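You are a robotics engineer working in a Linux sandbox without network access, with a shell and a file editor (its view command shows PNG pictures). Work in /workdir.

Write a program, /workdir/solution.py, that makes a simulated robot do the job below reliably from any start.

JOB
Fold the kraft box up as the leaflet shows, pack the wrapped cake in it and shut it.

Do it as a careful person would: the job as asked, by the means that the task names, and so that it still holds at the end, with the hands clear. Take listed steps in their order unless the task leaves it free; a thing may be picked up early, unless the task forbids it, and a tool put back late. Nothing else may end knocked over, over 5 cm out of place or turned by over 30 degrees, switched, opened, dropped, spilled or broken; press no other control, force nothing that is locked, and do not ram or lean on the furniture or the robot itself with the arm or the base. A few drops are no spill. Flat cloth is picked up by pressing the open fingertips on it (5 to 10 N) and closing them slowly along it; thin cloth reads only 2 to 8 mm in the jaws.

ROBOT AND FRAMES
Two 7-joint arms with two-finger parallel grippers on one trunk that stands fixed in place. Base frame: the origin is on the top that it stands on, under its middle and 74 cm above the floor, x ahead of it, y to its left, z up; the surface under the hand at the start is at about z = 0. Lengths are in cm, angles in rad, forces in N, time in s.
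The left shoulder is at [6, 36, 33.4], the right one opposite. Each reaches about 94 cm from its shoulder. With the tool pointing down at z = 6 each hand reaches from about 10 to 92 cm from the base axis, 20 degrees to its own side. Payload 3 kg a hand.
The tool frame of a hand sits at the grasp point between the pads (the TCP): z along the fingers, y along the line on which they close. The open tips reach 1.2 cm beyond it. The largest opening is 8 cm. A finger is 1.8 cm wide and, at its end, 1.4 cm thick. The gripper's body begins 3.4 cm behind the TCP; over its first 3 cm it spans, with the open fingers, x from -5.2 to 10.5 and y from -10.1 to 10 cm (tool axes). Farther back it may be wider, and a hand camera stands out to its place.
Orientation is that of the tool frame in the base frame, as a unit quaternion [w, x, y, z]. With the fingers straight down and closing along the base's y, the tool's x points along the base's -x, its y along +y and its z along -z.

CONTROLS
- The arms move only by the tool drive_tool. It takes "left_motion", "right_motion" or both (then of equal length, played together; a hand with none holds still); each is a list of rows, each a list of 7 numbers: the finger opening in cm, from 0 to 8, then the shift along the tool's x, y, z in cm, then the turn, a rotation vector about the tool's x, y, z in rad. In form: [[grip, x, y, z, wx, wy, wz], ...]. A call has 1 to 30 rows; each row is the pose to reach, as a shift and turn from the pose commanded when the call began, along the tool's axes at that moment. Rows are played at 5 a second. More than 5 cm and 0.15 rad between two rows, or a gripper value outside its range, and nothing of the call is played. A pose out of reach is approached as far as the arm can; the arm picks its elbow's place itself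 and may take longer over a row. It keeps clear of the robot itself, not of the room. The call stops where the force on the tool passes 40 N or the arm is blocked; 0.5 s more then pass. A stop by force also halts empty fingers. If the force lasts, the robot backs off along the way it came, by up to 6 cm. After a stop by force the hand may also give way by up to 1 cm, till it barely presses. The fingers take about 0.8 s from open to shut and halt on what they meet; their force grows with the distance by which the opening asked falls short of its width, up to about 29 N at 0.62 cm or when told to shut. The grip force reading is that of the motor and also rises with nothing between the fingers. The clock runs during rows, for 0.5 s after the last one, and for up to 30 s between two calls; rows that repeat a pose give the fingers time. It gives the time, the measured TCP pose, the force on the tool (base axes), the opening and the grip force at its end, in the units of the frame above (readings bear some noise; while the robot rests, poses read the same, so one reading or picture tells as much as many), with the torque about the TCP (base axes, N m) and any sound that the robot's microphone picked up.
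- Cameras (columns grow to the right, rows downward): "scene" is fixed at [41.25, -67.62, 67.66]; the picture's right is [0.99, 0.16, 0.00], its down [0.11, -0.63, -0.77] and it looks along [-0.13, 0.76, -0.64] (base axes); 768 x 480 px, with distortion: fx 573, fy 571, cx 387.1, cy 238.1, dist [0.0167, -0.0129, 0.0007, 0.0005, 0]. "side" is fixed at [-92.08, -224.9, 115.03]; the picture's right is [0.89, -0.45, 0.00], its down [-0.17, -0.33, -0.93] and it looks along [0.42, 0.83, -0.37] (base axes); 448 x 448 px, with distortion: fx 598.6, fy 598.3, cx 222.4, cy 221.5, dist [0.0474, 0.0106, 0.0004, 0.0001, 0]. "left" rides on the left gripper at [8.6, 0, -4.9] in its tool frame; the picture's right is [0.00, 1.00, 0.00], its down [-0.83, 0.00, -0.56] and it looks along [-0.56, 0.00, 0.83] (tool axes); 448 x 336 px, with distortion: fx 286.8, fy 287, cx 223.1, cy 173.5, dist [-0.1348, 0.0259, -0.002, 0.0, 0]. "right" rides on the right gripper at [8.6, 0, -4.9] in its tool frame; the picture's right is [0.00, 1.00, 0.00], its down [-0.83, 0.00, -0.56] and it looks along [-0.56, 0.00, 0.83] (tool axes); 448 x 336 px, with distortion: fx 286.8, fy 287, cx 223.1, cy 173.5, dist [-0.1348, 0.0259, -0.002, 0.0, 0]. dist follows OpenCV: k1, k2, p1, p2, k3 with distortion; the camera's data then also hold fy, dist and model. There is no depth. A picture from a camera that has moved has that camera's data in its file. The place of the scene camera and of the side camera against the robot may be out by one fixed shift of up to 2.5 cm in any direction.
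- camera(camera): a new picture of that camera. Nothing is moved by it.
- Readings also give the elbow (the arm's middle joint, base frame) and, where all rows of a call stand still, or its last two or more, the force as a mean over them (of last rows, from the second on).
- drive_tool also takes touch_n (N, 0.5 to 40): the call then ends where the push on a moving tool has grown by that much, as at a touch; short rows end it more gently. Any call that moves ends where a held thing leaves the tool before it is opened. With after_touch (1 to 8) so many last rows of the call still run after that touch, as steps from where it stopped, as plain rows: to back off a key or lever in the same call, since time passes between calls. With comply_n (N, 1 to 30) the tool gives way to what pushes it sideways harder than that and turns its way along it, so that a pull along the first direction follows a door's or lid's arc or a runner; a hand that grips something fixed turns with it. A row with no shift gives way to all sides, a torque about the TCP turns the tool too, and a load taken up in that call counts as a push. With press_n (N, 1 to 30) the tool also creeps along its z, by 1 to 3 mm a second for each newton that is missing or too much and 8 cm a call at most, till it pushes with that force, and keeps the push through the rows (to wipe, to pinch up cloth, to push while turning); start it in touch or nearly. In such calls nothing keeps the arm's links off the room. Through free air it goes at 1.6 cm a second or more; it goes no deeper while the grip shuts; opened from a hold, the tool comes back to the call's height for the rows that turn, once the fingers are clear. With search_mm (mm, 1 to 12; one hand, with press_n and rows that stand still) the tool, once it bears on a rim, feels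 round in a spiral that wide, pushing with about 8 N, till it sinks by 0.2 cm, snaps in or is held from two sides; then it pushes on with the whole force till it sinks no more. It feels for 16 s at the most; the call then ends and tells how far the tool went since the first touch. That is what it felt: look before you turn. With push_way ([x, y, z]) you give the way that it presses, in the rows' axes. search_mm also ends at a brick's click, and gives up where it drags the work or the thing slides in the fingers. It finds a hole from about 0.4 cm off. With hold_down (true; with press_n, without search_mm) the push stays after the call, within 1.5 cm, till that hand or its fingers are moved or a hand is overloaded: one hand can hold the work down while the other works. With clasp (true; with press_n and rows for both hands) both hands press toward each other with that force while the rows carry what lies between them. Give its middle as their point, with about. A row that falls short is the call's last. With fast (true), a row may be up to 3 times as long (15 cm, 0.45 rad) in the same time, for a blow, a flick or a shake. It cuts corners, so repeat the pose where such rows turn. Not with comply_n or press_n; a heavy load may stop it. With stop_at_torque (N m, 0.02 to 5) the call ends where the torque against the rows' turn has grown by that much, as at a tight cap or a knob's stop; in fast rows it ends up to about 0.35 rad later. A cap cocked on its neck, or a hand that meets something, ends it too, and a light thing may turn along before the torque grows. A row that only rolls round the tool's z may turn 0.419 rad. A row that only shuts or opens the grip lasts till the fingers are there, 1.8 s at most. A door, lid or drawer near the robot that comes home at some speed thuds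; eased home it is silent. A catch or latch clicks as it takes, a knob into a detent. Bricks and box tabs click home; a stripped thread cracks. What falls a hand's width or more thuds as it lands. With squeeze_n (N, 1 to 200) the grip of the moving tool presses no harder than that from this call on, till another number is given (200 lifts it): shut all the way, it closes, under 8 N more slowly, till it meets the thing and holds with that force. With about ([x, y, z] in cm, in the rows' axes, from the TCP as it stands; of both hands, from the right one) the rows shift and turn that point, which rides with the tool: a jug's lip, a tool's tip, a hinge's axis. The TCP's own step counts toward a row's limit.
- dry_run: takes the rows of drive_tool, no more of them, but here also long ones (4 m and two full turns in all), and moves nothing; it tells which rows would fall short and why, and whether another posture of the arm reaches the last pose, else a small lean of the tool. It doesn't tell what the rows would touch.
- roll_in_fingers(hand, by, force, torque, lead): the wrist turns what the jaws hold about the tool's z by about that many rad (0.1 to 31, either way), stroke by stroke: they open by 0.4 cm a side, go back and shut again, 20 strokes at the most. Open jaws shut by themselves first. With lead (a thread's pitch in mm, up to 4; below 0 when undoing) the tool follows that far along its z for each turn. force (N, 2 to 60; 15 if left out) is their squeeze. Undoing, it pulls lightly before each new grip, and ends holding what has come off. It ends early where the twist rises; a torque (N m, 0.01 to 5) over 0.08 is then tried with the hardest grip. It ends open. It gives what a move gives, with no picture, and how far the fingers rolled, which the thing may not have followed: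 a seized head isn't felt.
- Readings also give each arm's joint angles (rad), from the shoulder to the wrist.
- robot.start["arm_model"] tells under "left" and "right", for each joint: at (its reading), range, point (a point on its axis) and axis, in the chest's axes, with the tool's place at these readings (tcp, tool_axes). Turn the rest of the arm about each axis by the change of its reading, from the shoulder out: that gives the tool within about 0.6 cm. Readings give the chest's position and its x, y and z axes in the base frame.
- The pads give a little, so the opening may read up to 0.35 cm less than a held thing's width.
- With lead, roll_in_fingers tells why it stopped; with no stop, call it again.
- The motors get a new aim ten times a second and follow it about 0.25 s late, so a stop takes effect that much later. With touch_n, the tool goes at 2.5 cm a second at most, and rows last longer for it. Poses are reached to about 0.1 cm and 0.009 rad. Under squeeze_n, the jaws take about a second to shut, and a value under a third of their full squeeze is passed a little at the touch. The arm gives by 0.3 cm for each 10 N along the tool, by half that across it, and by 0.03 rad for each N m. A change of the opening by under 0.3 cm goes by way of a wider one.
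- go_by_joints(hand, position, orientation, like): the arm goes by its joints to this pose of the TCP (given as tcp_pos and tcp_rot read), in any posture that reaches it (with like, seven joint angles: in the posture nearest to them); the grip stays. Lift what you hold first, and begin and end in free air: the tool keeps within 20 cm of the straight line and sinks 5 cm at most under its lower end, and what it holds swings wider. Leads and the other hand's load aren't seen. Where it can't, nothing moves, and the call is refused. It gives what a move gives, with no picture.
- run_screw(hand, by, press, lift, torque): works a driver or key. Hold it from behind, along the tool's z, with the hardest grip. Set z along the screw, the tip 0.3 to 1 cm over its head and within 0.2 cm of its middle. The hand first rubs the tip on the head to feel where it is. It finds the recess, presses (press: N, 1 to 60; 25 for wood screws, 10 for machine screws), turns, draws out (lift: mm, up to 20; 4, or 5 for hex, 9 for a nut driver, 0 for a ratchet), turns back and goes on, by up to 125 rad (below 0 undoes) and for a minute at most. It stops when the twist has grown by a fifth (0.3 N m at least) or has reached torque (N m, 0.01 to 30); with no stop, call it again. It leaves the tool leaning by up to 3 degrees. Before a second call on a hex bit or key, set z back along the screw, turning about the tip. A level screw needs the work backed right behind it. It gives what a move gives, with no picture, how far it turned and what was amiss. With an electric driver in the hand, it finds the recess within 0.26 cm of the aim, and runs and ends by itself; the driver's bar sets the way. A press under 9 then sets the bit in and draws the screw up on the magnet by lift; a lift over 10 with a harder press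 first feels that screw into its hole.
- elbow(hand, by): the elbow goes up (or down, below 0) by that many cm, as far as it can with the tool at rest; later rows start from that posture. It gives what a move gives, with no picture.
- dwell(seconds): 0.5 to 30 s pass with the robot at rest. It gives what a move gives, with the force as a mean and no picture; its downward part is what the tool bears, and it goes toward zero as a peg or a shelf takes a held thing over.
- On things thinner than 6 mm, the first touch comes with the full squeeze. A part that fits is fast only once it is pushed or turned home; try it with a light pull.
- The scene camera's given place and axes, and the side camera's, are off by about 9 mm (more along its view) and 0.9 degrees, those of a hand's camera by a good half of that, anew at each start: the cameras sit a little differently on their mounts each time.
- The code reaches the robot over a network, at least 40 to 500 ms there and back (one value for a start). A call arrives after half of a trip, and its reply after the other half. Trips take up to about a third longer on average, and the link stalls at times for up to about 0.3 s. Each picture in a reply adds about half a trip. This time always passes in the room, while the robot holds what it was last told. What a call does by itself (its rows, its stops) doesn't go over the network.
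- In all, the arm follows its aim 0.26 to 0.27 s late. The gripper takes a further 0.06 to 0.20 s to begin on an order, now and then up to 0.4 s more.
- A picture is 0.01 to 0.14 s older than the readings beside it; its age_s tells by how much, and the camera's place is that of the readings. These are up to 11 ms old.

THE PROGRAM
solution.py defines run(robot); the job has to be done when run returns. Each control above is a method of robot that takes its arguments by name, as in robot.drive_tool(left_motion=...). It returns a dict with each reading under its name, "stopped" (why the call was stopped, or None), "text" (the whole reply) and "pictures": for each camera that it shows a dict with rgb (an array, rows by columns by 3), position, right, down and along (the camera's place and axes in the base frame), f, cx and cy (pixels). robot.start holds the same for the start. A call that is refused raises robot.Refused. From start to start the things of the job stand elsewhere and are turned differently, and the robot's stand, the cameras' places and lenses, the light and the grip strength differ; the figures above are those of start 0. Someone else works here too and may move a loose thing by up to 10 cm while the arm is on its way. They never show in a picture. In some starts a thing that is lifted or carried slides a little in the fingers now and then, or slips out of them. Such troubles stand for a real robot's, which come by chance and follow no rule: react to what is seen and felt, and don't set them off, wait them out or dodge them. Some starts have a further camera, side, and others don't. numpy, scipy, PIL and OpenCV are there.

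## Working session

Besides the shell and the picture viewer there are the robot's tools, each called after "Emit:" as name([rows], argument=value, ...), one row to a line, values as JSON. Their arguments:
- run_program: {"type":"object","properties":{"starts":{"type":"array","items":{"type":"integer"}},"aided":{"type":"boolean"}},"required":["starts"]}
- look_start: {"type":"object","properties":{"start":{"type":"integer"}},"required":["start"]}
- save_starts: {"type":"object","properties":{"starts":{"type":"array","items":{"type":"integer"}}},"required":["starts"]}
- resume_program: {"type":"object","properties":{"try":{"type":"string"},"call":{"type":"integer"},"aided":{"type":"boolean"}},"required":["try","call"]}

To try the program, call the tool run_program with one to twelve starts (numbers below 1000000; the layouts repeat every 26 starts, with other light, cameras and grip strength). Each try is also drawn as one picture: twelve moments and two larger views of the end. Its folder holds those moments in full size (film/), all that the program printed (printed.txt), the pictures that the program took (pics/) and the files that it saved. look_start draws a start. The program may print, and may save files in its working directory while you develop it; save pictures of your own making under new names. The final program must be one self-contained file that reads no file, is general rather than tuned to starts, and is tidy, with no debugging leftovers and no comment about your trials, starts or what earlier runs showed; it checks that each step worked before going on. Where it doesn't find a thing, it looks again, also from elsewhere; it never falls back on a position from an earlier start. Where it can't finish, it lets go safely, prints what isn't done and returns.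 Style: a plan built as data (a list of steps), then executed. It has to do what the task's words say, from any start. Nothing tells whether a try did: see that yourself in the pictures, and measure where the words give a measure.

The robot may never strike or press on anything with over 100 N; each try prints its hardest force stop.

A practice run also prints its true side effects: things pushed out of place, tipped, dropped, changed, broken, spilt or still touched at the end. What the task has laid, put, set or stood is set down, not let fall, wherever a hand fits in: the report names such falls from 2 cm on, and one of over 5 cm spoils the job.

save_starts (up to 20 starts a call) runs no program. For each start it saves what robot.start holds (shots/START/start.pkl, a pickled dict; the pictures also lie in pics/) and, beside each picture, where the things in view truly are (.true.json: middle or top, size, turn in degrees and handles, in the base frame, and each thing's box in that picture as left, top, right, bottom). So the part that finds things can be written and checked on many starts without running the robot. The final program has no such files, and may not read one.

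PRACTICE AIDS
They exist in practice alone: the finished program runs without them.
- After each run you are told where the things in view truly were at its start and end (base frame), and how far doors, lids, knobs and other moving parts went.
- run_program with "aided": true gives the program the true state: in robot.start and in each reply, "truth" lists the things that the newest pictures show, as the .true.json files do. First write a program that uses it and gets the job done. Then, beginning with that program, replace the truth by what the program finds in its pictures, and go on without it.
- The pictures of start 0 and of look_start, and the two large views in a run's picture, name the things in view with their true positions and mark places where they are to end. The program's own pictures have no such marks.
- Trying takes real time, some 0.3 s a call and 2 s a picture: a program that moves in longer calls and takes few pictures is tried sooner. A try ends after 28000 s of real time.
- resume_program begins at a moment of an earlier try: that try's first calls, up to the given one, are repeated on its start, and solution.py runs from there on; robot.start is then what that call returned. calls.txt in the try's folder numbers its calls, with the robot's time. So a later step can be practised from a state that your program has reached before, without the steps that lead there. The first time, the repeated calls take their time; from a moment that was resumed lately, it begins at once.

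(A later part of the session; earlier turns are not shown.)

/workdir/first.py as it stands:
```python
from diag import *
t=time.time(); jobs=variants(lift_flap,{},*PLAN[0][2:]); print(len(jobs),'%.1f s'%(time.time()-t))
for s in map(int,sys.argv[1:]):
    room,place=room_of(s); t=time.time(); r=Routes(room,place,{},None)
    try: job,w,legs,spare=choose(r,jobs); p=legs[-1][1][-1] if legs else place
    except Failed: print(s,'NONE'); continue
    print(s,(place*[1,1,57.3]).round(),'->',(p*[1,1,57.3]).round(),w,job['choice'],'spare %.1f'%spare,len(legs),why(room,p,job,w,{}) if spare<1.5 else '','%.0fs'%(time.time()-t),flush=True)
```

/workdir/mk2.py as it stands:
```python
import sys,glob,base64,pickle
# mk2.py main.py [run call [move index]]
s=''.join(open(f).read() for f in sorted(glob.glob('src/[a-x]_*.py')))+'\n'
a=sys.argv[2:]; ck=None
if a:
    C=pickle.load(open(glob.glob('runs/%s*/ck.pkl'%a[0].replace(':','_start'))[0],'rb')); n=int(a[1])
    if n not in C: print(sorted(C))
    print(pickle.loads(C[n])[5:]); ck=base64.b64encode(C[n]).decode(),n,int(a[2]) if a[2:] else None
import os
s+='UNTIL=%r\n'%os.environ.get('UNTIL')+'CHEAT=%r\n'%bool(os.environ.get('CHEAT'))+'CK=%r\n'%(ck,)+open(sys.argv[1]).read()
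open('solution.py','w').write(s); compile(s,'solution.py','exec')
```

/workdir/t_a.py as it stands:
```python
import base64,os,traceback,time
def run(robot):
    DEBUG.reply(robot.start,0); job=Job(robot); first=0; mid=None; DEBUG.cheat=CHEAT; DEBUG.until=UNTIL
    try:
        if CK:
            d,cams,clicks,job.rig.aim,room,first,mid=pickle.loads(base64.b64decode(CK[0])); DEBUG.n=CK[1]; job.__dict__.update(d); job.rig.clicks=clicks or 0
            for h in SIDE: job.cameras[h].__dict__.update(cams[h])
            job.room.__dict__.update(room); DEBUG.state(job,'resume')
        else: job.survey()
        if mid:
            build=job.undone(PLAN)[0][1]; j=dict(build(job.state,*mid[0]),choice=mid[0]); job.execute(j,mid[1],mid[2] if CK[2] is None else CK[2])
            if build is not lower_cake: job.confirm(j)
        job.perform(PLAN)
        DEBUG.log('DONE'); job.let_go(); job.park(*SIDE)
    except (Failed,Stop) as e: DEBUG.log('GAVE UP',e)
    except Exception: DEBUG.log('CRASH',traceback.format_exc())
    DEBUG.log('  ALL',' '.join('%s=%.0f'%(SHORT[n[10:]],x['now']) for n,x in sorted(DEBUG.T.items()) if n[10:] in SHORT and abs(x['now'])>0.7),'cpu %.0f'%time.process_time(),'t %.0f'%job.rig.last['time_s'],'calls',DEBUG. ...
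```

```bash
cd /workdir && (python3 first.py 7 10 23 2 14 17 > /tmp/f1.txt &  python3 first.py 11 12 16 22 25 0 > /tmp/f2.txt; wait; cat /tmp/f1.txt /tmp/f2.txt); grep -h "^room\|edges" runs/069_*/log.txt | cut -c1-200 | head -14; cat src/x_dev.py
```

```text
514 4.1 s
7 [ 11. -17. 100.] -> [ 27. -17. 100.] right ('front', 0, 1, (-55, 25, 1, 3.5), True) spare 2.2 1  3s
10 [ 10. -15.  87.] -> [ 24. -11.  87.] left ('front', 1, 1, (30, 40, -1, -3.5), True) spare 2.0 1  5s
23 [ 13. -19. 109.] -> [ 27. -13. 109.] left ('front', 1, 1, (0, 40, -1, 0), True) spare 1.8 1  3s
2 [ 11. -18. 115.] -> [ 25. -12. 115.] left ('front', 1, 1, (0, 40, -1, 0), True) spare 0.7 1 {'card/things': 1.2, 'hold q4': 1.4, 'hold body3': 2.1, 'arms': 2.2} 3s
14 [ 10.  18. -57.] -> [ 14.  30. -57.] left ('tuck', 0, 1, (30, 40, -1, -3.5), False) spare 1.1 1 {'hold body3': 1.1, 'work things': 1.1, 'arms': 1.4} 2s
17 [  8. -18.  51.] -> [ 24. -18.  51.] right ('front', 1, 1, (0, 25, 1, 0), True) spare 2.6 1  3s
514 4.3 s
11 [  9. -18.  98.] -> [ 27. -18.  98.] right ('front', -0.5, 1, (-55, 25, 1, 3.5), True) spare 2.1 1  4s
12 [ 13.  15. 104.] -> [ 23.   9. 104.] left ('front', -1, 1, (30, 40, -1, 0), True) spare 1.7 1  6s
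16 [ 13.  16. -79.] -> [  7.  20. -79.] left ('tuck', -1, -1, (55, 25, 1, -3.5), False) spare 0.7 1 {'hold body22': 0.7, 'work things': 0.7, 'arms': 1.1, 'hold body10': 1.1, 'work q4': 1.4} 3s
22 [ 11.  18. 100.] -> [ 25.  18. 100.] left ('front', -0.5, 1, (30, 40, -1, 0), True) spare 2.1 1  6s
25 [ 14.  18. 113.] -> [ 24.  16. 113.] left ('front', -1, 1, (-55, 25, -1, 0), True) spare 2.4 1  6s
0 [ 13.  13. -93.] -> [  7.  17. -93.] left ('tuck', 0.5, -1, (55, 25, 1, -3.5), False) spare 1.5 1  3s
room [ -85. -108.] [ 71. 101.] [-5. 71.] {'leaflet': [60.8, 10.9, -87.5], 'tray': [21.5, -25.1, 11.8], 'cake': [21.5, -25.1, 11.8], 0: [19.0, -60.5, 0.0]}
room [ -85. -108.] [ 73. 101.] [-5. 73.] {'leaflet': [60.2, 5.6, -80.6], 'tray': [24.7, -24.0, -86.6], 'cake': [24.7, -24.0, -86.6], 0: [19.0, -60.5, 0.0]}
room [ -44. -106.] [ 85. 108.] [-44.  31.] {'leaflet': [-32.6, -22.9, 95.0], 'tray': [6.4, 18.4, 79.1], 'cake': [6.4, 18.4, 79.1], 0: [5.5, 55.5, 0.0]}
room [-43. -66.] [ 85. 108.] [-43.  31.] {'leaflet': [-30.5, 32.4, 83.1], 'tray': [11.7, 62.7, 6.7], 'cake': [11.7, 62.7, 6.7], 0: [11.0, 96.0, 0.0]}
room [ -47. -105.] [85. 99.] [-47.  31.] {'leaflet': [-37.2, -6.4, 90.6], 'tray': [13.8, 19.1, 56.4], 'cake': [13.8, 19.1, 56.4], 0: [5.5, 55.5, 0.0]}
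room [-38. -61.] [ 85. 108.] [-38.  36.] {'leaflet': [-27.3, 16.5, 91.9], 'tray': [19.2, 66.4, 48.5], 'cake': [19.2, 66.4, 48.5], 0: [6.5, 92.5, 0.0], 1: [25.0, 98.5, 0.0]}
room [ -85. -108.] [ 70. 101.] [-5. 70.] {'leaflet': [57.1, 21.0, -80.6], 'tray': [20.5, -29.4, 14.6], 'cake': [20.5, -29.4, 14.6], 0: [18.5, -60.5, 0.0]}
room [ -47. -106.] [ 85. 108.] [-47.  31.] {'leaflet': [-31.8, -23.8, 105.6], 'tray': [20.0, 21.2, -7.3], 'cake': [20.0, 21.2, -7.3], 0: [5.5, 55.5, 0.0]}
room [ -42. -101.] [ 85. 107.] [-42.  36.] {'leaflet': [-27.9, -14.2, 103.1], 'tray': [20.6, 22.7, 4.8], 'cake': [20.6, 22.7, 4.8], 0: [10.5, 60.5, 0.0]}
room [ -85. -108.] [ 69. 100.] [-5. 69.] {'leaflet': [58.9, 9.6, -90.6], 'tray': [15.8, -22.9, -94.3], 'cake': [15.8, -22.9, -94.3], 0: [19.0, -60.5, 0.0]}
room [ -85. -108.] [72. 71.] [-5. 72.] {'leaflet': [58.2, -9.4, -77.5], 'tray': [15.5, -58.5, 88.6], 'cake': [15.5, -58.5, 88.6], 0: [18.5, -90.5, 0.0], 1: [67.5, 48.5, 0.0]}


import builtins, pickle
SHORT={'front wall':'F','back wall':'B','left front ear':'lfe','right front ear':'rfe','left back ear':'lbe','right back ear':'rbe','left outer wall':'lo','left wall top':'lt','left inner wall':'li','right outer wall':'ro','right wall top':'rt','right inner wall':'ri','lid':'L','left lid wing':'lw','right lid wing':'rw','tuck flap':'T'}
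class Stop(Exception): pass
class Debug:
    def __init__(s): s.cheat=False; s.fails=0; s.patience=5; s.f=None; s.T={}; s.fresh={}; s.n=0; s.pics=True; s.M=[]; s.CK={}; s.step=0; s.Q=[]; s.V=[]; s.tag=''
    def log(s,*a):
        if s.f is None: s.f=open('log.txt','w')
        builtins.print(*a,file=s.f,flush=True)
    def reply(s,r,count=1):
        s.n+=count
        if 'left_tcp_pos' in r: s.Q=s.Q[-1:]+[{h:list(r[h+'_joint angles']) for h in SIDE}]
        tr=r.get('truth') or []
        s.fresh={x['name']:x for x in (tr['things'] if isinstance(tr,dict) else tr)}; s.T.update(s.fresh)
        for l in r.get('text','').split('\n'):
            if l and 'as much as was asked' not in l and not l.startswith(('left_','right_','chest','time_s','right joints','left joints','truth','picture','stops so','hardest press','taken')): s.log('   !!',l[:200])
    def motion(s,rig,m,o):
        if rig.last['stopped'] and 'touch' not in rig.last['stopped'] or 'out of reach' in rig.last['text']: s.log('   ??',s.gaps(s.Q[-1]))
        s.M.append((s.n,s.Q,m,o)); pickle.dump(s.M,open('motions.pkl','wb'))
    def mark(s,job,mid=None):
        d={k:v for k,v in job.__dict__.items() if k not in('rig','room','cameras')}
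        s.CK[s.n]=pickle.dumps((d,{h:c.__dict__ for h,c in job.cameras.items()},job.rig.clicks,job.rig.aim,job.room.__dict__,s.step,mid)); pickle.dump(s.CK,open('ck.pkl','wb'))
    def gaps(s,q):
        A={h:forward(h,np.array(q[h])[None])[2][0] for h in SIDE}
        d=norm(A['left'][:,None]-A['right'],axis=-1)-RADII[:,None]-RADII; i,j=np.unravel_index(d.argmin(),d.shape); out='arms %.1f %d/%d'%(d.min(),i,j)
        for h in SIDE:
            g=(body_gap(A[h],SIDE[h])-RADII)[:-2]; out+=' | %s body %.1f #%d at %s q %s'%(h[0],g.min(),g.argmin(),A[h][g.argmin()].round(),np.round(q[h],2))
        return out
    def truth_angles(s): return {NAME[SHORT[n[10:]]]:x['now'] for n,x in s.fresh.items() if n[10:] in SHORT}
    def err(s,p):
        if 'kraft box' not in s.fresh: return None
        t=true_place(s.T); return np.r_[(yawed(t[2]).T@(p-t))[:2],np.degrees(wrap(p[2]-t[2]))].round(2)
    def fits(s,job,fits,best):
        s.log('    fits',s.tag,*['%s%.2f/%.2f'%('*'*(f is best),f['score'],f['agreement']) for f in fits],'sd %.2f'%best['spread'],'err',s.err(best['place']),
              ' '.join('%s%+.0f'%(KEY[n],best['angles'][n]-a) for n,a in s.truth_angles().items() if abs(best['angles'][n]-a)>6))
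    def judge(s,job,tag,found):
        if tag=='calib': s.log('    calib %.2f'%found['agreement'],s.err(job.place))
        if s.cheat and 'kraft box' in s.fresh:
            job.place=true_place(s.T)
            for n,a in s.truth_angles().items():
                if n in job.state and (n in('front','back','lid','tuck') and not job.held or n[0] in('front ear','back ear') and job.state[n]<65): job.state[n]=round(a)
    def room(s,job):
        r=job.room; s.log('room',r.low.round(),r.high.round(),np.round(r.edges),{k:(p*[1,1,57.3]).round(1).tolist() for k,(p,_) in r.things.items()})
    def cake(s,p,q):
        t=s.fresh.get('wrapped cake'); s.log('    cake %.2f'%q,t and np.r_[p[:2]-t['centre'][:2],(np.degrees(p[2])-t['yaw']+90)%180-90].round(2))
    until=None
    def check(s,build):
        if build.__name__==s.until: s.log('REACHED'); raise Stop()
    def failed(s,job,t):
        s.log('FAILED',t); s.fails+=1
        if s.fails>s.patience: raise Stop()
    def view(s,job,hand,picture,tag=None):
        s.V.append(dict(n=s.n,step=s.step,tag=tag or s.tag,hand=hand,pic={k:(cv2.imencode('.png',v)[1] if k=='rgb' else v) for k,v in picture.items()},last={k:v for k,v in job.rig.last.items() if k.startswith(('left_','right_'))},fresh=dict(s.fresh),T=dict(s.T),place=job.place,state=dict(job.state),held=job.held,angles=job.angles(),cams={h:dict(c.__dict__) for h,c in job.cameras.items()}))
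        with open('views.pkl','ab') as f: pickle.dump(s.V.pop(),f)
    def angles(s): return ' '.join('%s=%.0f'%(SHORT[n[10:]],x['now']) for n,x in sorted(s.fresh.items()) if n[10:] in SHORT and abs(x['now'])>0.7)
    def state(s,job,tag,h=None):
        h=h or (job.held[0] if job.held else 'left'); Z=yawed(job.place[2]).T; g=job.rig; e=s.err(job.place)
        b=s.fresh.get('kraft box')
        s.log('%3d %-6s'%(s.n,tag),h[0],(Z@(g.measured(h)[0]-job.place*[1,1,0])).round(1),'F',(Z@g.reading(h,'contact_force')).round(0),'g=%.2f'%g.measured(h)[2],'|',s.angles(),('box %s t%s'%(e.round(1),b.get('tilt')) if b else ''),'t=%.0f'%g.last['time_s'],'q3',*['%.2f'%g.reading(k,'joint angles')[2] for k in SIDE],'gap %.1f'%arm_gap(*[posture(k,*g.measured(k)[:2])[2] for k in SIDE]),'real %.1f'%arm_gap(*[g.spheres(k) for k in SIDE]),'dev',*['%.1f'%norm(g.spheres(k)-posture(k,*g.measured(k)[:2])[2],axis=1).max() for k in SIDE])
    def look(s,job,h=None):
        if s.pics:
            for c in ([h] if h else ['scene']): job.rig.call('camera',camera=c)
            if not h: s.log('  ALL',' '.join('%s=%.0f'%(SHORT[n[10:]],x['now']) for n,x in sorted(s.T.items()) if n[10:] in SHORT and abs(x['now'])>0.7))
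DEBUG=Debug()
def true_place(T):
    t=T['kraft box']; c=vec(*t['centre'][:2],0); yaw=rad(t['yaw']); best=0
    for n,at in (('lid',None),('tuck flap',None),('back wall',(0,HALF_V)),('front wall',(0,-HALF_V))):
        x=T.get('kraft box '+n)
        if x and at is None and abs(x['pivot'][2]-0.1)<0.06 and n in [k[10:] for k in DEBUG.fresh]:
            d=vec(*x['pivot'])-c
            if norm(d)>best: best=norm(d); y2=np.arctan2(d[1],d[0])-np.pi/2
    if best and abs(wrap(y2-yaw))<0.02: yaw=y2
    return c+yaw*UP
NAME={'F':'front','B':'back','L':'lid','T':'tuck',**{a+b:(n,s) for a,s in (('l',-1),('r',1)) for b,n in (('fe','front ear'),('be','back ear'),('w','wing'),('o','outer'),('t','top'),('i','inner'))}}
KEY={v:k for k,v in NAME.items()}
```

```bash
cd /workdir && python3 mk2.py t_a.py && (nohup python3 chain.py 7 0 1 2 3 4 5 6 7 8 9 10 11 12 > c_a.txt 2>&1 &) ; (nohup python3 chain.py 7 13 14 15 16 17 18 19 20 21 22 23 24 25 > c_b.txt 2>&1 &)
```

```text
(no output)
```

Emit:
run_program(starts=[78,85,88,92,94,95,100,101,89,103,80,90], aided=true)

```text
start 78: the program ran to its end; ended at 1093 s after 544 calls; force stops 0; side effects: none; picture: runs/070_start78/film.png
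truly, at the start (base frame, cm): kraft box middle [13.4, 13.0, 0.1], turned -93.0 degrees; wrapped cake middle [21.4, -25.2, 2.7], turned 12.0 degrees; kraft box inside top [13.8, 13.0, 0.2], turned -93.0 degrees; box leaflet middle [60.4, 10.8, 13.3], turned -88.0 degrees; kraft box left lid wing middle [33.2, 22.5, 0.1], turned to 0.0 degrees (shut 90.0, open 0.0); kraft box tuck flap middle [41.9, 11.6, 0.1], turned to -0.0 degrees (shut 90.0, open 0.0); kraft box lid middle [32.6, 12.0, 0.1], turned to -0.0 degrees (shut 90.0, open 0.0); kraft box left back ear middle [23.4, 23.6, 0.1], turned to 0.0 degrees (shut 90.0, open 0.0); kraft box back wall middle [23.1, 12.5, 0.1], turned to -0.0 degrees (shut 90.0, open 0.0); kraft box left inner wall middle [14.3, 32.8, 0.1], turned to 0.0 degrees (shut 90.0, open 0.0); kraft box right lid wing middle [32.2, 1.5, 0.1], turned to 0.0 degrees (shut 90.0, open 0.0); kraft box left wall top middle [14.1, 29.0, 0.1], turned to 0.0 degrees (shut 90.0, open 0.0); kraft box left outer wall middle [13.9, 25.2, 0.1], turned to -0.0 degrees (shut 90.0, open 0.0)
truly, at the end (base frame, cm): kraft box middle [25.4, 2.8, 0.1], turned -112.0 degrees; wrapped cake middle [21.4, -25.2, 2.7], turned 12.0 degrees; kraft box inside top [25.8, 2.6, 0.2], turned -112.0 degrees; cake tray middle [21.4, -25.2, 0.6], turned 12.0 degrees; kraft box right lid wing middle [33.4, -11.7, 7.0], turned to -5.8 degrees (shut 90.0, open 0.0); kraft box right back ear middle [25.7, -6.3, 3.8], turned to 89.5 degrees (shut 90.0, open 0.0); kraft box right outer wall middle [22.2, -5.2, 3.7], turned to 89.6 degrees (shut 90.0, open 0.0); kraft box right wall top middle [22.3, -5.0, 7.3], turned to 87.2 degrees (shut 90.0, open 0.0); kraft box right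 inner wall middle [22.4, -4.8, 3.8], turned to 92.2 degrees (shut 90.0, open 0.0); kraft box back wall middle [31.4, 0.4, 3.7], turned to 85.3 degrees (shut 90.0, open 0.0); kraft box lid middle [37.2, -1.9, 7.2], turned to -85.6 degrees (shut 90.0, open 0.0); kraft box front wall middle [19.4, 5.1, 3.6], turned to 84.4 degrees (shut 90.0, open 0.0); kraft box tuck flap middle [44.5, -4.8, 9.9], turned to 55.7 degrees (shut 90.0, open 0.0); kraft box left back ear middle [31.9, 9.2, 3.8], turned to 89.5 degrees (shut 90.0, open 0.0); kraft box left inner wall middle [28.4, 10.3, 3.8], turned to 90.2 degrees (shut 90.0, open 0.0); yellow t-shirt middle [30.0, -59.3, 1.1]
truly, parts that move: kraft box left lid wing turns from 90 (shut) to 0 (open) degrees: 0 at the start, -19.7 to 0.3 on the way, -8.5 at the end; kraft box tuck flap turns from 90 (shut) to 0 (open) degrees: -0 at the start, -0 to 107.7 on the way, 55.7 at the end; kraft box lid turns from 90 (shut) to 0 (open) degrees: -0 at the start, -135.5 to 7.3 on the way, -85.6 at the end; kraft box left back ear turns from 90 (shut) to 0 (open) degrees: 0 at the start, -2.4 to 134.6 on the way, 89.5 at the end; kraft box back wall turns from 90 (shut) to 0 (open) degrees: -0 at the start, -0.1 to 139.4 on the way, 85.3 at the end; kraft box left inner wall turns from 90 (shut) to 0 (open) degrees: 0 at the start, 0 to 110 on the way, 90.2 at the end; kraft box right lid wing turns from 90 (shut) to 0 (open) degrees: 0 at the start, -13.9 to 0.4 on the way, -5.8 at the end; kraft box left wall top turns from 90 (shut) to 0 (open) degrees: 0 at the start, 0 to 91 on the way, 89.2 at the end

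start 85: the program ran to its end; ended at 1531 s after 730 calls; force stops 2, the hardest at 40 N; side effects: none; picture: runs/070_start85/film.png
truly, at the start (base frame, cm): kraft box middle [10.7, -17.4, 0.1], turned 100.0 degrees; wrapped cake middle [19.2, 17.6, 2.7], turned -173.0 degrees; kraft box inside top [10.3, -17.5, 0.2], turned 100.0 degrees; kraft box front wall middle [20.2, -15.8, 0.1], turned to 0.0 degrees (shut 90.0, open 0.0)
truly, at the end (base frame, cm): kraft box middle [21.4, -8.2, 0.1], turned -93.0 degrees; wrapped cake middle [20.9, -9.0, 2.5], turned 170.0 degrees; kraft box inside top [21.8, -8.2, 0.2], turned -93.0 degrees; red t-shirt middle [16.0, 54.3, 1.1]; kraft box right wall top middle [21.0, -16.6, 7.3], turned to 85.9 degrees (shut 90.0, open 0.0)
truly, parts that move: kraft box front wall turns from 90 (shut) to 0 (open) degrees: 0 at the start, 0 to 151.7 on the way, 88 at the end; kraft box left inner wall turns from 90 (shut) to 0 (open) degrees: 0 at the start, -2 to 129 on the way, 92.6 at the end; kraft box left front ear turns from 90 (shut) to 0 (open) degrees: -0 at the start, -35.2 to 138.8 on the way, 89.5 at the end; kraft box left wall top turns from 90 (shut) to 0 (open) degrees: 0 at the start, -2.1 to 88.1 on the way, 86.8 at the end; kraft box left outer wall turns from 90 (shut) to 0 (open) degrees: -0 at the start, -4.6 to 90.8 on the way, 89.6 at the end; kraft box right inner wall turns from 90 (shut) to 0 (open) degrees: 0 at the start, -0.2 to 124.4 on the way, 93.5 at the end; kraft box right wall top turns from 90 (shut) to 0 (open) degrees: 0 at the start, -0.2 to 88.2 on the way, 85.9 at the end; kraft box right outer wall turns from 90 (shut) to 0 (open) degrees: 0 at the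 start, -1.7 to 93.9 on the way, 89.6 at the end

start 88: the program ran to its end; ended at 436 s after 204 calls; force stops 0; side effects: none; picture: runs/070_start88/film.png
truly, at the start (base frame, cm): kraft box middle [9.9, -14.8, 0.1], turned 87.0 degrees; wrapped cake middle [0.3, 20.0, 2.7], turned -116.0 degrees; kraft box inside top [9.5, -14.7, 0.2], turned 87.0 degrees; kraft box left front ear middle [18.9, -26.3, 0.1], turned to -0.0 degrees (shut 90.0, open 0.0); kraft box left inner wall middle [9.0, -34.6, 0.1], turned to 0.0 degrees (shut 90.0, open 0.0); kraft box left wall top middle [9.1, -30.8, 0.1], turned to 0.0 degrees (shut 90.0, open 0.0); kraft box left outer wall middle [9.3, -27.0, 0.1], turned to -0.0 degrees (shut 90.0, open 0.0); kraft box front wall middle [19.5, -15.2, 0.1], turned to 0.0 degrees (shut 90.0, open 0.0)
truly, at the end (base frame, cm): kraft box middle [17.4, -22.8, 0.1], turned -162.0 degrees; wrapped cake middle [0.3, 20.0, 2.7], turned -116.0 degrees; kraft box inside top [17.5, -23.2, 0.2], turned -162.0 degrees; kraft box back wall middle [20.3, -32.1, 0.1], turned to -0.0 degrees (shut 90.0, open 0.0); kraft box left lid wing middle [33.2, -38.1, 0.1], turned to 0.6 degrees (shut 90.0, open 0.0); kraft box left back ear middle [30.8, -28.6, 0.1], turned to 0.6 degrees (shut 90.0, open 0.0); kraft box lid middle [23.2, -41.2, 0.1], turned to 0.0 degrees (shut 90.0, open 0.0); kraft box tuck flap middle [26.0, -50.0, 0.1], turned to 0.5 degrees (shut 90.0, open 0.0); kraft box left outer wall middle [29.0, -19.1, 0.1], turned to 0.2 degrees (shut 90.0, open 0.0); kraft box right lid wing middle [13.2, -44.4, 0.1], turned to 0.5 degrees (shut 90.0, open 0.0); kraft box left wall top middle [32.7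, -18.0, 0.1], turned to -0.0 degrees (shut 90.0, open 0.0); kraft box left inner wall middle [36.3, -16.8, 0.1], turned to -0.0 degrees (shut 90.0, open 0.0); kraft box left front ear middle [25.6, -11.8, 3.0], turned to 0.0 degrees (shut 90.0, open 0.0); kraft box front wall middle [15.0, -15.1, 3.1], turned to 56.8 degrees (shut 90.0, open 0.0); kraft box right outer wall middle [5.8, -26.5, 0.1], turned to 0.0 degrees (shut 90.0, open 0.0); kraft box right wall top middle [2.1, -27.6, 0.1], turned to -0.0 degrees (shut 90.0, open 0.0)
truly, parts that move: kraft box left front ear turns from 90 (shut) to 0 (open) degrees: -0 at the start, -0 to -0 on the way, 0 at the end; kraft box left inner wall turns from 90 (shut) to 0 (open) degrees: 0 at the start, 0 to 0 on the way, -0 at the end; kraft box left wall top turns from 90 (shut) to 0 (open) degrees: 0 at the start, 0 to 0 on the way, -0 at the end; kraft box left outer wall turns from 90 (shut) to 0 (open) degrees: -0 at the start, -0 to 0.5 on the way, 0.2 at the end; kraft box front wall turns from 90 (shut) to 0 (open) degrees: 0 at the start, 0 to 102.2 on the way, 56.8 at the end; kraft box right inner wall turns from 90 (shut) to 0 (open) degrees: 0 at the start, 0 to 0 on the way, -0 at the end; kraft box right wall top turns from 90 (shut) to 0 (open) degrees: 0 at the start, 0 to 0 on the way, -0 at the end; kraft box right outer wall turns from 90 (shut) to 0 (open) degrees: 0 at the start, -0.1 to 0.4 on the way, 0 at the end

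start 92: the program ran to its end; ended at 1482 s after 731 calls; force stops 0; side effects: none; picture: runs/070_start92/film.png
truly, at the start (base frame, cm): kraft box middle [10.5, 17.8, 0.1], turned -57.0 degrees; wrapped cake middle [15.6, -18.3, 2.7], turned 125.0 degrees; kraft box inside top [10.9, 18.0, 0.2], turned -57.0 degrees; box leaflet middle [54.1, 15.6, 13.3], turned -86.0 degrees; kraft box tuck flap middle [34.5, 33.2, 0.1], turned to -0.0 degrees (shut 90.0, open 0.0); kraft box right lid wing middle [32.5, 19.5, 0.1], turned to 0.0 degrees (shut 90.0, open 0.0); kraft box left lid wing middle [21.2, 37.1, 0.1], turned to 0.0 degrees (shut 90.0, open 0.0); kraft box lid middle [26.8, 28.2, 0.1], turned to -0.0 degrees (shut 90.0, open 0.0); kraft box right back ear middle [24.5, 13.6, 0.1], turned to 0.0 degrees (shut 90.0, open 0.0)
truly, at the end (base frame, cm): kraft box middle [42.0, -20.2, 0.1], turned 11.0 degrees; wrapped cake middle [42.2, -20.7, 2.5], turned -78.0 degrees; yellow t-shirt middle [25.0, -54.3, 1.1]; kraft box left wall top middle [33.7, -21.9, 7.3], turned to 87.5 degrees (shut 90.0, open 0.0); kraft box left front ear middle [34.4, -25.3, 3.6], turned to 89.5 degrees (shut 90.0, open 0.0); kraft box front wall middle [43.2, -26.3, 3.7], turned to 88.8 degrees (shut 90.0, open 0.0); kraft box tuck flap middle [43.1, -25.7, 3.6], turned to 82.2 degrees (shut 90.0, open 0.0); kraft box left outer wall middle [33.5, -21.9, 3.7], turned to 89.6 degrees (shut 90.0, open 0.0); kraft box left inner wall middle [34.0, -21.8, 3.8], turned to 92.0 degrees (shut 90.0, open 0.0); kraft box left lid wing middle [34.3, -21.0, 4.3], turned to 92.1 degrees (shut 90.0, open 0.0); kraft box lid middle [41.8, -19.5, 7.1],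 turned to 97.0 degrees (shut 90.0, open 0.0); kraft box left back ear middle [33.0, -18.3, 3.8], turned to 89.5 degrees (shut 90.0, open 0.0); kraft box right wall top middle [50.2, -18.6, 7.3], turned to 86.8 degrees (shut 90.0, open 0.0)
truly, parts that move: kraft box tuck flap turns from 90 (shut) to 0 (open) degrees: -0 at the start, -0 to 114.4 on the way, 82.2 at the end; kraft box right lid wing turns from 90 (shut) to 0 (open) degrees: 0 at the start, -41.4 to 159.3 on the way, 92.1 at the end; kraft box left lid wing turns from 90 (shut) to 0 (open) degrees: 0 at the start, -33.4 to 159.1 on the way, 92.1 at the end; kraft box lid turns from 90 (shut) to 0 (open) degrees: -0 at the start, -138.5 to 97 on the way, 97 at the end; kraft box right back ear turns from 90 (shut) to 0 (open) degrees: 0 at the start, -4.8 to 140.1 on the way, 89.5 at the end; kraft box left back ear turns from 90 (shut) to 0 (open) degrees: 0 at the start, -4.8 to 136.7 on the way, 89.5 at the end; kraft box right inner wall turns from 90 (shut) to 0 (open) degrees: 0 at the start, -1.6 to 109.4 on the way, 92.6 at the end; kraft box right wall top turns from 90 (shut) to 0 (open) degrees: 0 at the start, -1.7 to 88.2 on the way, 86.8 at the end

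start 94: the program ran to its end; ended at 768 s after 389 calls; force stops 3, the hardest at 44 N; side effects: kraft front is still touched; kraft flap is still touched; picture: runs/070_start94/film.png
truly, at the start (base frame, cm): kraft box middle [12.8, 15.9, 0.1], turned -79.0 degrees; wrapped cake middle [20.6, -29.4, 2.7], turned 15.0 degrees; kraft box inside top [13.2, 15.9, 0.2], turned -79.0 degrees; box leaflet middle [56.9, 21.3, 13.3], turned -80.0 degrees; kraft box tuck flap middle [40.8, 21.5, 0.1], turned to -0.0 degrees (shut 90.0, open 0.0); kraft box left lid wing middle [29.8, 30.0, 0.1], turned to 0.0 degrees (shut 90.0, open 0.0); kraft box lid middle [31.7, 19.6, 0.1], turned to -0.0 degrees (shut 90.0, open 0.0); kraft box right lid wing middle [33.9, 9.4, 0.1], turned to 0.0 degrees (shut 90.0, open 0.0); kraft box left back ear middle [20.0, 28.6, 0.1], turned to 0.0 degrees (shut 90.0, open 0.0); kraft box back wall middle [22.3, 17.8, 0.1], turned to -0.0 degrees (shut 90.0, open 0.0); kraft box right back ear middle [24.4, 6.9, 0.1], turned to 0.0 degrees (shut 90.0, open 0.0)
truly, at the end (base frame, cm): kraft box middle [20.6, 8.1, 0.1], turned -22.0 degrees; wrapped cake middle [20.6, -29.4, 2.7], turned 15.0 degrees; kraft box inside top [20.7, 8.4, 0.2], turned -22.0 degrees; kraft box front wall middle [19.5, 5.5, 1.4], turned to 158.3 degrees (shut 90.0, open 0.0); kraft box tuck flap middle [30.5, 32.4, 7.3], turned to 42.9 degrees (shut 90.0, open 0.0); kraft box right front ear middle [28.4, 0.9, 3.4], turned to -53.6 degrees (shut 90.0, open 0.0); kraft box right outer wall middle [31.9, 3.5, 0.1], turned to 0.0 degrees (shut 90.0, open 0.0); kraft box lid middle [27.7, 25.6, 2.6], turned to 13.7 degrees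 (shut 90.0, open 0.0); kraft box right lid wing middle [37.5, 21.7, 2.6], turned to 1.2 degrees (shut 90.0, open 0.0); kraft box right wall top middle [35.4, 2.0, 0.1], turned to 0.5 degrees (shut 90.0, open 0.0); kraft box back wall middle [24.2, 17.0, 0.4], turned to 4.5 degrees (shut 90.0, open 0.0); kraft box left front ear middle [9.9, 8.4, 3.4], turned to -53.5 degrees (shut 90.0, open 0.0); kraft box right back ear middle [34.4, 12.7, 0.4], turned to 0.9 degrees (shut 90.0, open 0.0); kraft box left outer wall middle [9.3, 12.7, 0.1], turned to -0.0 degrees (shut 90.0, open 0.0); kraft box right inner wall middle [38.9, 0.6, 0.2], turned to 0.4 degrees (shut 90.0, open 0.0); kraft box left lid wing middle [18.0, 29.7, 2.6], turned to 0.9 degrees (shut 90.0, open 0.0)
truly, parts that move: kraft box tuck flap turns from 90 (shut) to 0 (open) degrees: -0 at the start, -0 to 123 on the way, 42.9 at the end; kraft box left lid wing turns from 90 (shut) to 0 (open) degrees: 0 at the start, -5.4 to 14.9 on the way, 0.9 at the end; kraft box lid turns from 90 (shut) to 0 (open) degrees: -0 at the start, -0.1 to 35.5 on the way, 13.7 at the end; kraft box right lid wing turns from 90 (shut) to 0 (open) degrees: 0 at the start, 0 to 1.3 on the way, 1.2 at the end; kraft box left back ear turns from 90 (shut) to 0 (open) degrees: 0 at the start, 0 to 1 on the way, 0.9 at the end; kraft box back wall turns from 90 (shut) to 0 (open) degrees: -0 at the start, -0.1 to 56.3 on the way, 4.5 at the end; kraft box right back ear turns from 90 (shut) to 0 (open) degrees: 0 at the start, 0 to 1.2 on the way, 0.9 at the end; kraft box left inner wall turns from 90 (shut) to 0 (open) degrees: 0 at the start, -0.1 to 0.7 on the way, 0.7 at the end

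start 95: the program ran to its end; ended at 1452 s after 681 calls; force stops 0; side effects: none; picture: runs/070_start95/film.png
truly, at the start (base frame, cm): kraft box middle [7.9, -18.2, 0.1], turned 51.0 degrees; wrapped cake middle [20.0, 21.1, 2.7], turned 172.0 degrees; kraft box inside top [7.6, -18.0, 0.2], turned 51.0 degrees
truly, at the end (base frame, cm): kraft box middle [21.2, -6.3, 0.1], turned -40.0 degrees; wrapped cake middle [20.8, -6.7, 2.5], turned -131.0 degrees; kraft box inside top [21.5, -5.9, 0.2], turned -40.0 degrees
truly, parts that move: kraft box right lid wing turns from 90 (shut) to 0 (open) degrees: 0 at the start, -14.4 to 157.4 on the way, 91.2 at the end; kraft box right back ear turns from 90 (shut) to 0 (open) degrees: 0 at the start, -4.6 to 129.9 on the way, 89.5 at the end; kraft box right inner wall turns from 90 (shut) to 0 (open) degrees: 0 at the start, -0.1 to 111.5 on the way, 92.9 at the end; kraft box right wall top turns from 90 (shut) to 0 (open) degrees: 0 at the start, 0 to 88 on the way, 86.5 at the end; kraft box right outer wall turns from 90 (shut) to 0 (open) degrees: 0 at the start, -0.2 to 90.5 on the way, 89.6 at the end; kraft box lid turns from 90 (shut) to 0 (open) degrees: -0 at the start, -137.5 to 96.2 on the way, 96.2 at the end; kraft box back wall turns from 90 (shut) to 0 (open) degrees: -0 at the start, -1.7 to 141.5 on the way, 85.8 at the end; kraft box right front ear turns from 90 (shut) to 0 (open) degrees: -0 at the start, -27.2 to 139.4 on the way, 89.5 at the end

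start 100: the program ran to its end; ended at 1309 s after 584 calls; force stops 0; side effects: none; picture: runs/070_start100/film.png
truly, at the start (base frame, cm): kraft box middle [10.7, 18.4, 0.1], turned 100.0 degrees; wrapped cake middle [15.7, 58.2, 2.7], turned -150.0 degrees; kraft box inside top [10.3, 18.3, 0.2], turned 100.0 degrees; red t-shirt middle [16.0, 94.3, 1.1]; yellow t-shirt middle [-5.0, 94.3, 1.1]; cake tray middle [15.7, 58.2, 0.6], turned -150.0 degrees
truly, at the end (base frame, cm): kraft box middle [21.4, -7.2, 0.1], turned -41.0 degrees; wrapped cake middle [21.1, -7.2, 2.5], turned -131.0 degrees; kraft box inside top [21.7, -6.9, 0.2], turned -41.0 degrees; cake tray middle [15.7, 58.2, 0.6], turned -150.0 degrees
truly, parts that move: kraft box right front ear turns from 90 (shut) to 0 (open) degrees: -0 at the start, -29.6 to 139.5 on the way, 89.6 at the end; kraft box right inner wall turns from 90 (shut) to 0 (open) degrees: 0 at the start, 0 to 113.2 on the way, 92.3 at the end; kraft box front wall turns from 90 (shut) to 0 (open) degrees: 0 at the start, 0 to 153.6 on the way, 90.1 at the end; kraft box left front ear turns from 90 (shut) to 0 (open) degrees: -0 at the start, -33.2 to 139.3 on the way, 89.6 at the end; kraft box right outer wall turns from 90 (shut) to 0 (open) degrees: 0 at the start, -2.4 to 90.4 on the way, 89.6 at the end; kraft box left inner wall turns from 90 (shut) to 0 (open) degrees: 0 at the start, -0.1 to 108.5 on the way, 92.2 at the end; kraft box left wall top turns from 90 (shut) to 0 (open) degrees: 0 at the start, 0 to 92.3 on the way, 87.2 at the end; kraft box left outer wall turns from 90 (shut) to 0 (open) degrees: -0 at the start, -0.1 to 90.3 on the way, 89.6 at the end

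start 101: the program ran to its end; ended at 1283 s after 616 calls; force stops 0; side effects: none; picture: runs/070_start101/film.png
truly, at the start (base frame, cm): kraft box middle [12.8, -19.0, 0.1], turned 109.0 degrees; wrapped cake middle [5.7, 18.6, 2.7], turned 64.0 degrees; kraft box inside top [12.4, -19.1, 0.2], turned 109.0 degrees; kraft box left inner wall middle [19.4, -37.7, 0.1], turned to 0.0 degrees (shut 90.0, open 0.0); kraft box left wall top middle [18.1, -34.1, 0.1], turned to 0.0 degrees (shut 90.0, open 0.0); kraft box left front ear middle [25.5, -26.3, 0.1], turned to -0.0 degrees (shut 90.0, open 0.0); kraft box left outer wall middle [16.9, -30.5, 0.1], turned to -0.0 degrees (shut 90.0, open 0.0)
truly, at the end (base frame, cm): kraft box middle [22.1, -5.0, 0.1], turned -122.0 degrees; wrapped cake middle [22.1, -5.0, 2.5], turned -32.0 degrees; kraft box inside top [22.4, -5.2, 0.2], turned -122.0 degrees; red t-shirt middle [16.0, 54.3, 1.1]
truly, parts that move: kraft box left inner wall turns from 90 (shut) to 0 (open) degrees: 0 at the start, -0.1 to 110 on the way, 92.7 at the end; kraft box left wall top turns from 90 (shut) to 0 (open) degrees: 0 at the start, -0.1 to 88.1 on the way, 86.8 at the end; kraft box left front ear turns from 90 (shut) to 0 (open) degrees: -0 at the start, -36.4 to 139.5 on the way, 89.6 at the end; kraft box left outer wall turns from 90 (shut) to 0 (open) degrees: -0 at the start, -0.7 to 90.6 on the way, 89.6 at the end; kraft box right front ear turns from 90 (shut) to 0 (open) degrees: -0 at the start, -27.6 to 139.1 on the way, 89.5 at the end; kraft box right inner wall turns from 90 (shut) to 0 (open) degrees: 0 at the start, 0 to 108.4 on the way, 90.7 at the end; kraft box right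 wall top turns from 90 (shut) to 0 (open) degrees: 0 at the start, 0 to 90.6 on the way, 88.7 at the end; kraft box right outer wall turns from 90 (shut) to 0 (open) degrees: 0 at the start, -0.9 to 90.4 on the way, 89.6 at the end

start 89: the program ran to its end; ended at 1186 s after 606 calls; force stops 0; side effects: none; picture: runs/070_start89/film.png
truly, at the start (base frame, cm): kraft box middle [8.7, -18.4, 0.1], turned 98.0 degrees; wrapped cake middle [13.9, 19.2, 2.7], turned -124.0 degrees; kraft box inside top [8.3, -18.4, 0.2], turned 98.0 degrees; kraft box left front ear middle [19.7, -28.0, 0.1], turned to -0.0 degrees (shut 90.0, open 0.0); kraft box left inner wall middle [11.4, -38.0, 0.1], turned to 0.0 degrees (shut 90.0, open 0.0); kraft box left wall top middle [10.9, -34.2, 0.1], turned to 0.0 degrees (shut 90.0, open 0.0); kraft box left outer wall middle [10.4, -30.5, 0.1], turned to -0.0 degrees (shut 90.0, open 0.0)
truly, at the end (base frame, cm): kraft box middle [23.1, -10.6, 0.1], turned -69.0 degrees; wrapped cake middle [22.8, -11.0, 2.5], turned -158.0 degrees; kraft box inside top [23.4, -10.4, 0.2], turned -69.0 degrees; kraft box right lid wing middle [37.5, -13.1, 10.3], turned to 92.1 degrees (shut 90.0, open 0.0); kraft box tuck flap middle [41.9, -3.2, 10.7], turned to 55.9 degrees (shut 90.0, open 0.0); kraft box lid middle [34.8, -6.0, 7.6], turned to -83.6 degrees (shut 90.0, open 0.0); kraft box right wall top middle [26.1, -18.4, 7.3], turned to 86.7 degrees (shut 90.0, open 0.0); kraft box right back ear middle [29.5, -17.0, 3.7], turned to 89.5 degrees (shut 90.0, open 0.0); kraft box left lid wing middle [32.0, 0.9, 10.3], turned to 97.4 degrees (shut 90.0, open 0.0); kraft box back wall middle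 [29.0, -8.2, 3.7], turned to 86.3 degrees (shut 90.0, open 0.0); kraft box right inner wall middle [26.0, -18.1, 3.8], turned to 92.7 degrees (shut 90.0, open 0.0); kraft box right outer wall middle [26.2, -18.6, 3.7], turned to 89.6 degrees (shut 90.0, open 0.0); kraft box right front ear middle [22.9, -19.6, 3.6], turned to 89.5 degrees (shut 90.0, open 0.0); kraft box left wall top middle [20.0, -2.7, 7.3], turned to 88.2 degrees (shut 90.0, open 0.0); cake tray middle [13.9, 19.2, 0.6], turned -124.0 degrees; kraft box left back ear middle [23.4, -1.5, 3.7], turned to 89.5 degrees (shut 90.0, open 0.0)
truly, parts that move: kraft box left front ear turns from 90 (shut) to 0 (open) degrees: -0 at the start, -35 to 140.3 on the way, 89.5 at the end; kraft box left inner wall turns from 90 (shut) to 0 (open) degrees: 0 at the start, -0.7 to 106.6 on the way, 91.2 at the end; kraft box left wall top turns from 90 (shut) to 0 (open) degrees: 0 at the start, -0.9 to 93.8 on the way, 88.2 at the end; kraft box left outer wall turns from 90 (shut) to 0 (open) degrees: -0 at the start, -3.1 to 90.3 on the way, 89.6 at the end; kraft box right front ear turns from 90 (shut) to 0 (open) degrees: -0 at the start, -27.6 to 140.5 on the way, 89.5 at the end; kraft box right inner wall turns from 90 (shut) to 0 (open) degrees: 0 at the start, -0.1 to 107.1 on the way, 92.7 at the end; kraft box right wall top turns from 90 (shut) to 0 (open) degrees: 0 at the start, 0 to 87.9 on the way, 86.7 at the end; kraft box right outer wall turns from 90 (shut) to 0 (open) degrees: 0 at the start, -0.5 to 90.5 on the way, 89.6 at the end

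start 103: the program ran to its end; ended at 1392 s after 638 calls; force stops 0; side effects: none; picture: runs/070_start103/film.png
truly, at the start (base frame, cm): kraft box middle [14.1, 18.3, 0.1], turned 113.0 degrees; wrapped cake middle [12.8, 64.7, 2.7], turned 161.0 degrees; kraft box inside top [13.7, 18.2, 0.2], turned 113.0 degrees; cake tray middle [12.8, 64.7, 0.6], turned 161.0 degrees; red t-shirt middle [16.0, 94.3, 1.1]; yellow t-shirt middle [-5.0, 94.3, 1.1]; kraft box left front ear middle [27.1, 11.8, 0.1], turned to -0.0 degrees (shut 90.0, open 0.0); kraft box left inner wall middle [21.7, 0.1, 0.1], turned to 0.0 degrees (shut 90.0, open 0.0); kraft box left wall top middle [20.2, 3.5, 0.1], turned to 0.0 degrees (shut 90.0, open 0.0); kraft box left outer wall middle [18.8, 7.1, 0.1], turned to -0.0 degrees (shut 90.0, open 0.0); kraft box front wall middle [23.0, 22.1, 0.1], turned to 0.0 degrees (shut 90.0, open 0.0)
truly, at the end (base frame, cm): kraft box middle [23.1, 12.5, 0.1], turned -96.0 degrees; wrapped cake middle [23.6, 12.7, 2.5], turned 174.0 degrees; kraft box inside top [23.5, 12.5, 0.2], turned -96.0 degrees; kraft box left wall top middle [24.0, 20.8, 7.3], turned to 87.8 degrees (shut 90.0, open 0.0); kraft box left back ear middle [27.6, 20.4, 3.8], turned to 89.5 degrees (shut 90.0, open 0.0); kraft box left outer wall middle [24.0, 21.1, 3.7], turned to 89.6 degrees (shut 90.0, open 0.0); kraft box left lid wing middle [24.6, 20.1, 4.3], turned to 91.9 degrees (shut 90.0, open 0.0); kraft box left inner wall middle [23.9, 20.6, 3.8], turned to 91.6 degrees (shut 90.0, open 0.0); kraft box left front ear middle [20.5, 21.2, 3.6], turned to 89.5 degrees (shut 90.0, open 0.0); cake tray middle [12.8, 64.7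, 0.6], turned 161.0 degrees
truly, parts that move: kraft box left front ear turns from 90 (shut) to 0 (open) degrees: -0 at the start, -33.7 to 139.7 on the way, 89.5 at the end; kraft box left inner wall turns from 90 (shut) to 0 (open) degrees: 0 at the start, -0.1 to 108.7 on the way, 91.6 at the end; kraft box left wall top turns from 90 (shut) to 0 (open) degrees: 0 at the start, 0 to 90.2 on the way, 87.8 at the end; kraft box left outer wall turns from 90 (shut) to 0 (open) degrees: -0 at the start, -0.2 to 90.4 on the way, 89.6 at the end; kraft box front wall turns from 90 (shut) to 0 (open) degrees: 0 at the start, 0 to 154.3 on the way, 88.5 at the end; kraft box right front ear turns from 90 (shut) to 0 (open) degrees: -0 at the start, -33.7 to 139.4 on the way, 89.5 at the end; kraft box right outer wall turns from 90 (shut) to 0 (open) degrees: 0 at the start, -3.2 to 90.6 on the way, 89.6 at the end; kraft box left back ear turns from 90 (shut) to 0 (open) degrees: 0 at the start, -3.3 to 130.4 on the way, 89.5 at the end

start 80: the program ran to its end; ended at 1330 s after 685 calls; force stops 1, the hardest at 40 N; side effects: none; picture: runs/070_start80/film.png
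truly, at the start (base frame, cm): kraft box middle [11.3, -17.8, 0.1], turned 115.0 degrees; wrapped cake middle [11.5, 18.1, 2.7], turned 95.0 degrees; kraft box inside top [10.9, -18.0, 0.2], turned 115.0 degrees; kraft box left inner wall middle [19.5, -35.9, 0.1], turned to 0.0 degrees (shut 90.0, open 0.0); kraft box left wall top middle [17.9, -32.4, 0.1], turned to 0.0 degrees (shut 90.0, open 0.0)
truly, at the end (base frame, cm): kraft box middle [20.7, -6.4, 0.1], turned -54.0 degrees; wrapped cake middle [20.4, -6.2, 2.5], turned -144.0 degrees; kraft box inside top [21.0, -6.1, 0.2], turned -54.0 degrees; red t-shirt middle [16.0, 54.3, 1.1]
truly, parts that move: kraft box left inner wall turns from 90 (shut) to 0 (open) degrees: 0 at the start, -1.1 to 106.7 on the way, 91.6 at the end; kraft box left wall top turns from 90 (shut) to 0 (open) degrees: 0 at the start, -1.3 to 90.2 on the way, 87.8 at the end; kraft box left outer wall turns from 90 (shut) to 0 (open) degrees: -0 at the start, -3.7 to 90.4 on the way, 89.6 at the end; kraft box left front ear turns from 90 (shut) to 0 (open) degrees: -0 at the start, -35.4 to 139.7 on the way, 89.5 at the end; kraft box right inner wall turns from 90 (shut) to 0 (open) degrees: 0 at the start, -0.1 to 108.1 on the way, 92.5 at the end; kraft box right front ear turns from 90 (shut) to 0 (open) degrees: -0 at the start, -24.4 to 140.6 on the way, 89.5 at the end; kraft box right wall top turns from 90 (shut) to 0 (open) degrees: 0 at the start, 0 to 88.3 on the way, 87 at the end; kraft box right outer wall turns from 90 (shut) to 0 (open) degrees: 0 at the start, -0.2 to 90.6 on the way, 89.6 at the end

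start 90: the program ran to its end; ended at 1186 s after 579 calls; force stops 0; side effects: none; picture: runs/070_start90/film.png
truly, at the start (base frame, cm): kraft box middle [12.6, 15.0, 0.1], turned 104.0 degrees; wrapped cake middle [18.3, 59.0, 2.7], turned -164.0 degrees; kraft box inside top [12.2, 14.9, 0.2], turned 104.0 degrees; yellow t-shirt middle [0.0, 89.3, 1.1]; red t-shirt middle [21.0, 89.3, 1.1]; cake tray middle [18.3, 59.0, 0.6], turned -164.0 degrees; kraft box left front ear middle [24.5, 6.6, 0.1], turned to -0.0 degrees (shut 90.0, open 0.0)
truly, at the end (base frame, cm): kraft box middle [26.8, 10.3, 0.1], turned -53.0 degrees; wrapped cake middle [26.5, 10.2, 2.5], turned -141.0 degrees; kraft box inside top [27.1, 10.6, 0.2], turned -53.0 degrees; cake tray middle [18.3, 59.0, 0.6], turned -164.0 degrees; kraft box left wall top middle [21.7, 17.0, 7.3], turned to 88.0 degrees (shut 90.0, open 0.0); kraft box left back ear middle [24.5, 19.1, 3.7], turned to 89.5 degrees (shut 90.0, open 0.0)
truly, parts that move: kraft box left front ear turns from 90 (shut) to 0 (open) degrees: -0 at the start, -37.1 to 139.9 on the way, 89.5 at the end; kraft box right front ear turns from 90 (shut) to 0 (open) degrees: -0 at the start, -35.5 to 139.6 on the way, 89.5 at the end; kraft box front wall turns from 90 (shut) to 0 (open) degrees: 0 at the start, 0 to 152.7 on the way, 89 at the end; kraft box right inner wall turns from 90 (shut) to 0 (open) degrees: 0 at the start, -0.3 to 109.1 on the way, 91.8 at the end; kraft box right wall top turns from 90 (shut) to 0 (open) degrees: 0 at the start, -0.3 to 88.6 on the way, 87.6 at the end; kraft box right outer wall turns from 90 (shut) to 0 (open) degrees: 0 at the start, -1.7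 to 90.3 on the way, 89.6 at the end; kraft box left outer wall turns from 90 (shut) to 0 (open) degrees: -0 at the start, -0.5 to 90.3 on the way, 89.6 at the end; kraft box left wall top turns from 90 (shut) to 0 (open) degrees: 0 at the start, 0 to 93.3 on the way, 88 at the end
```

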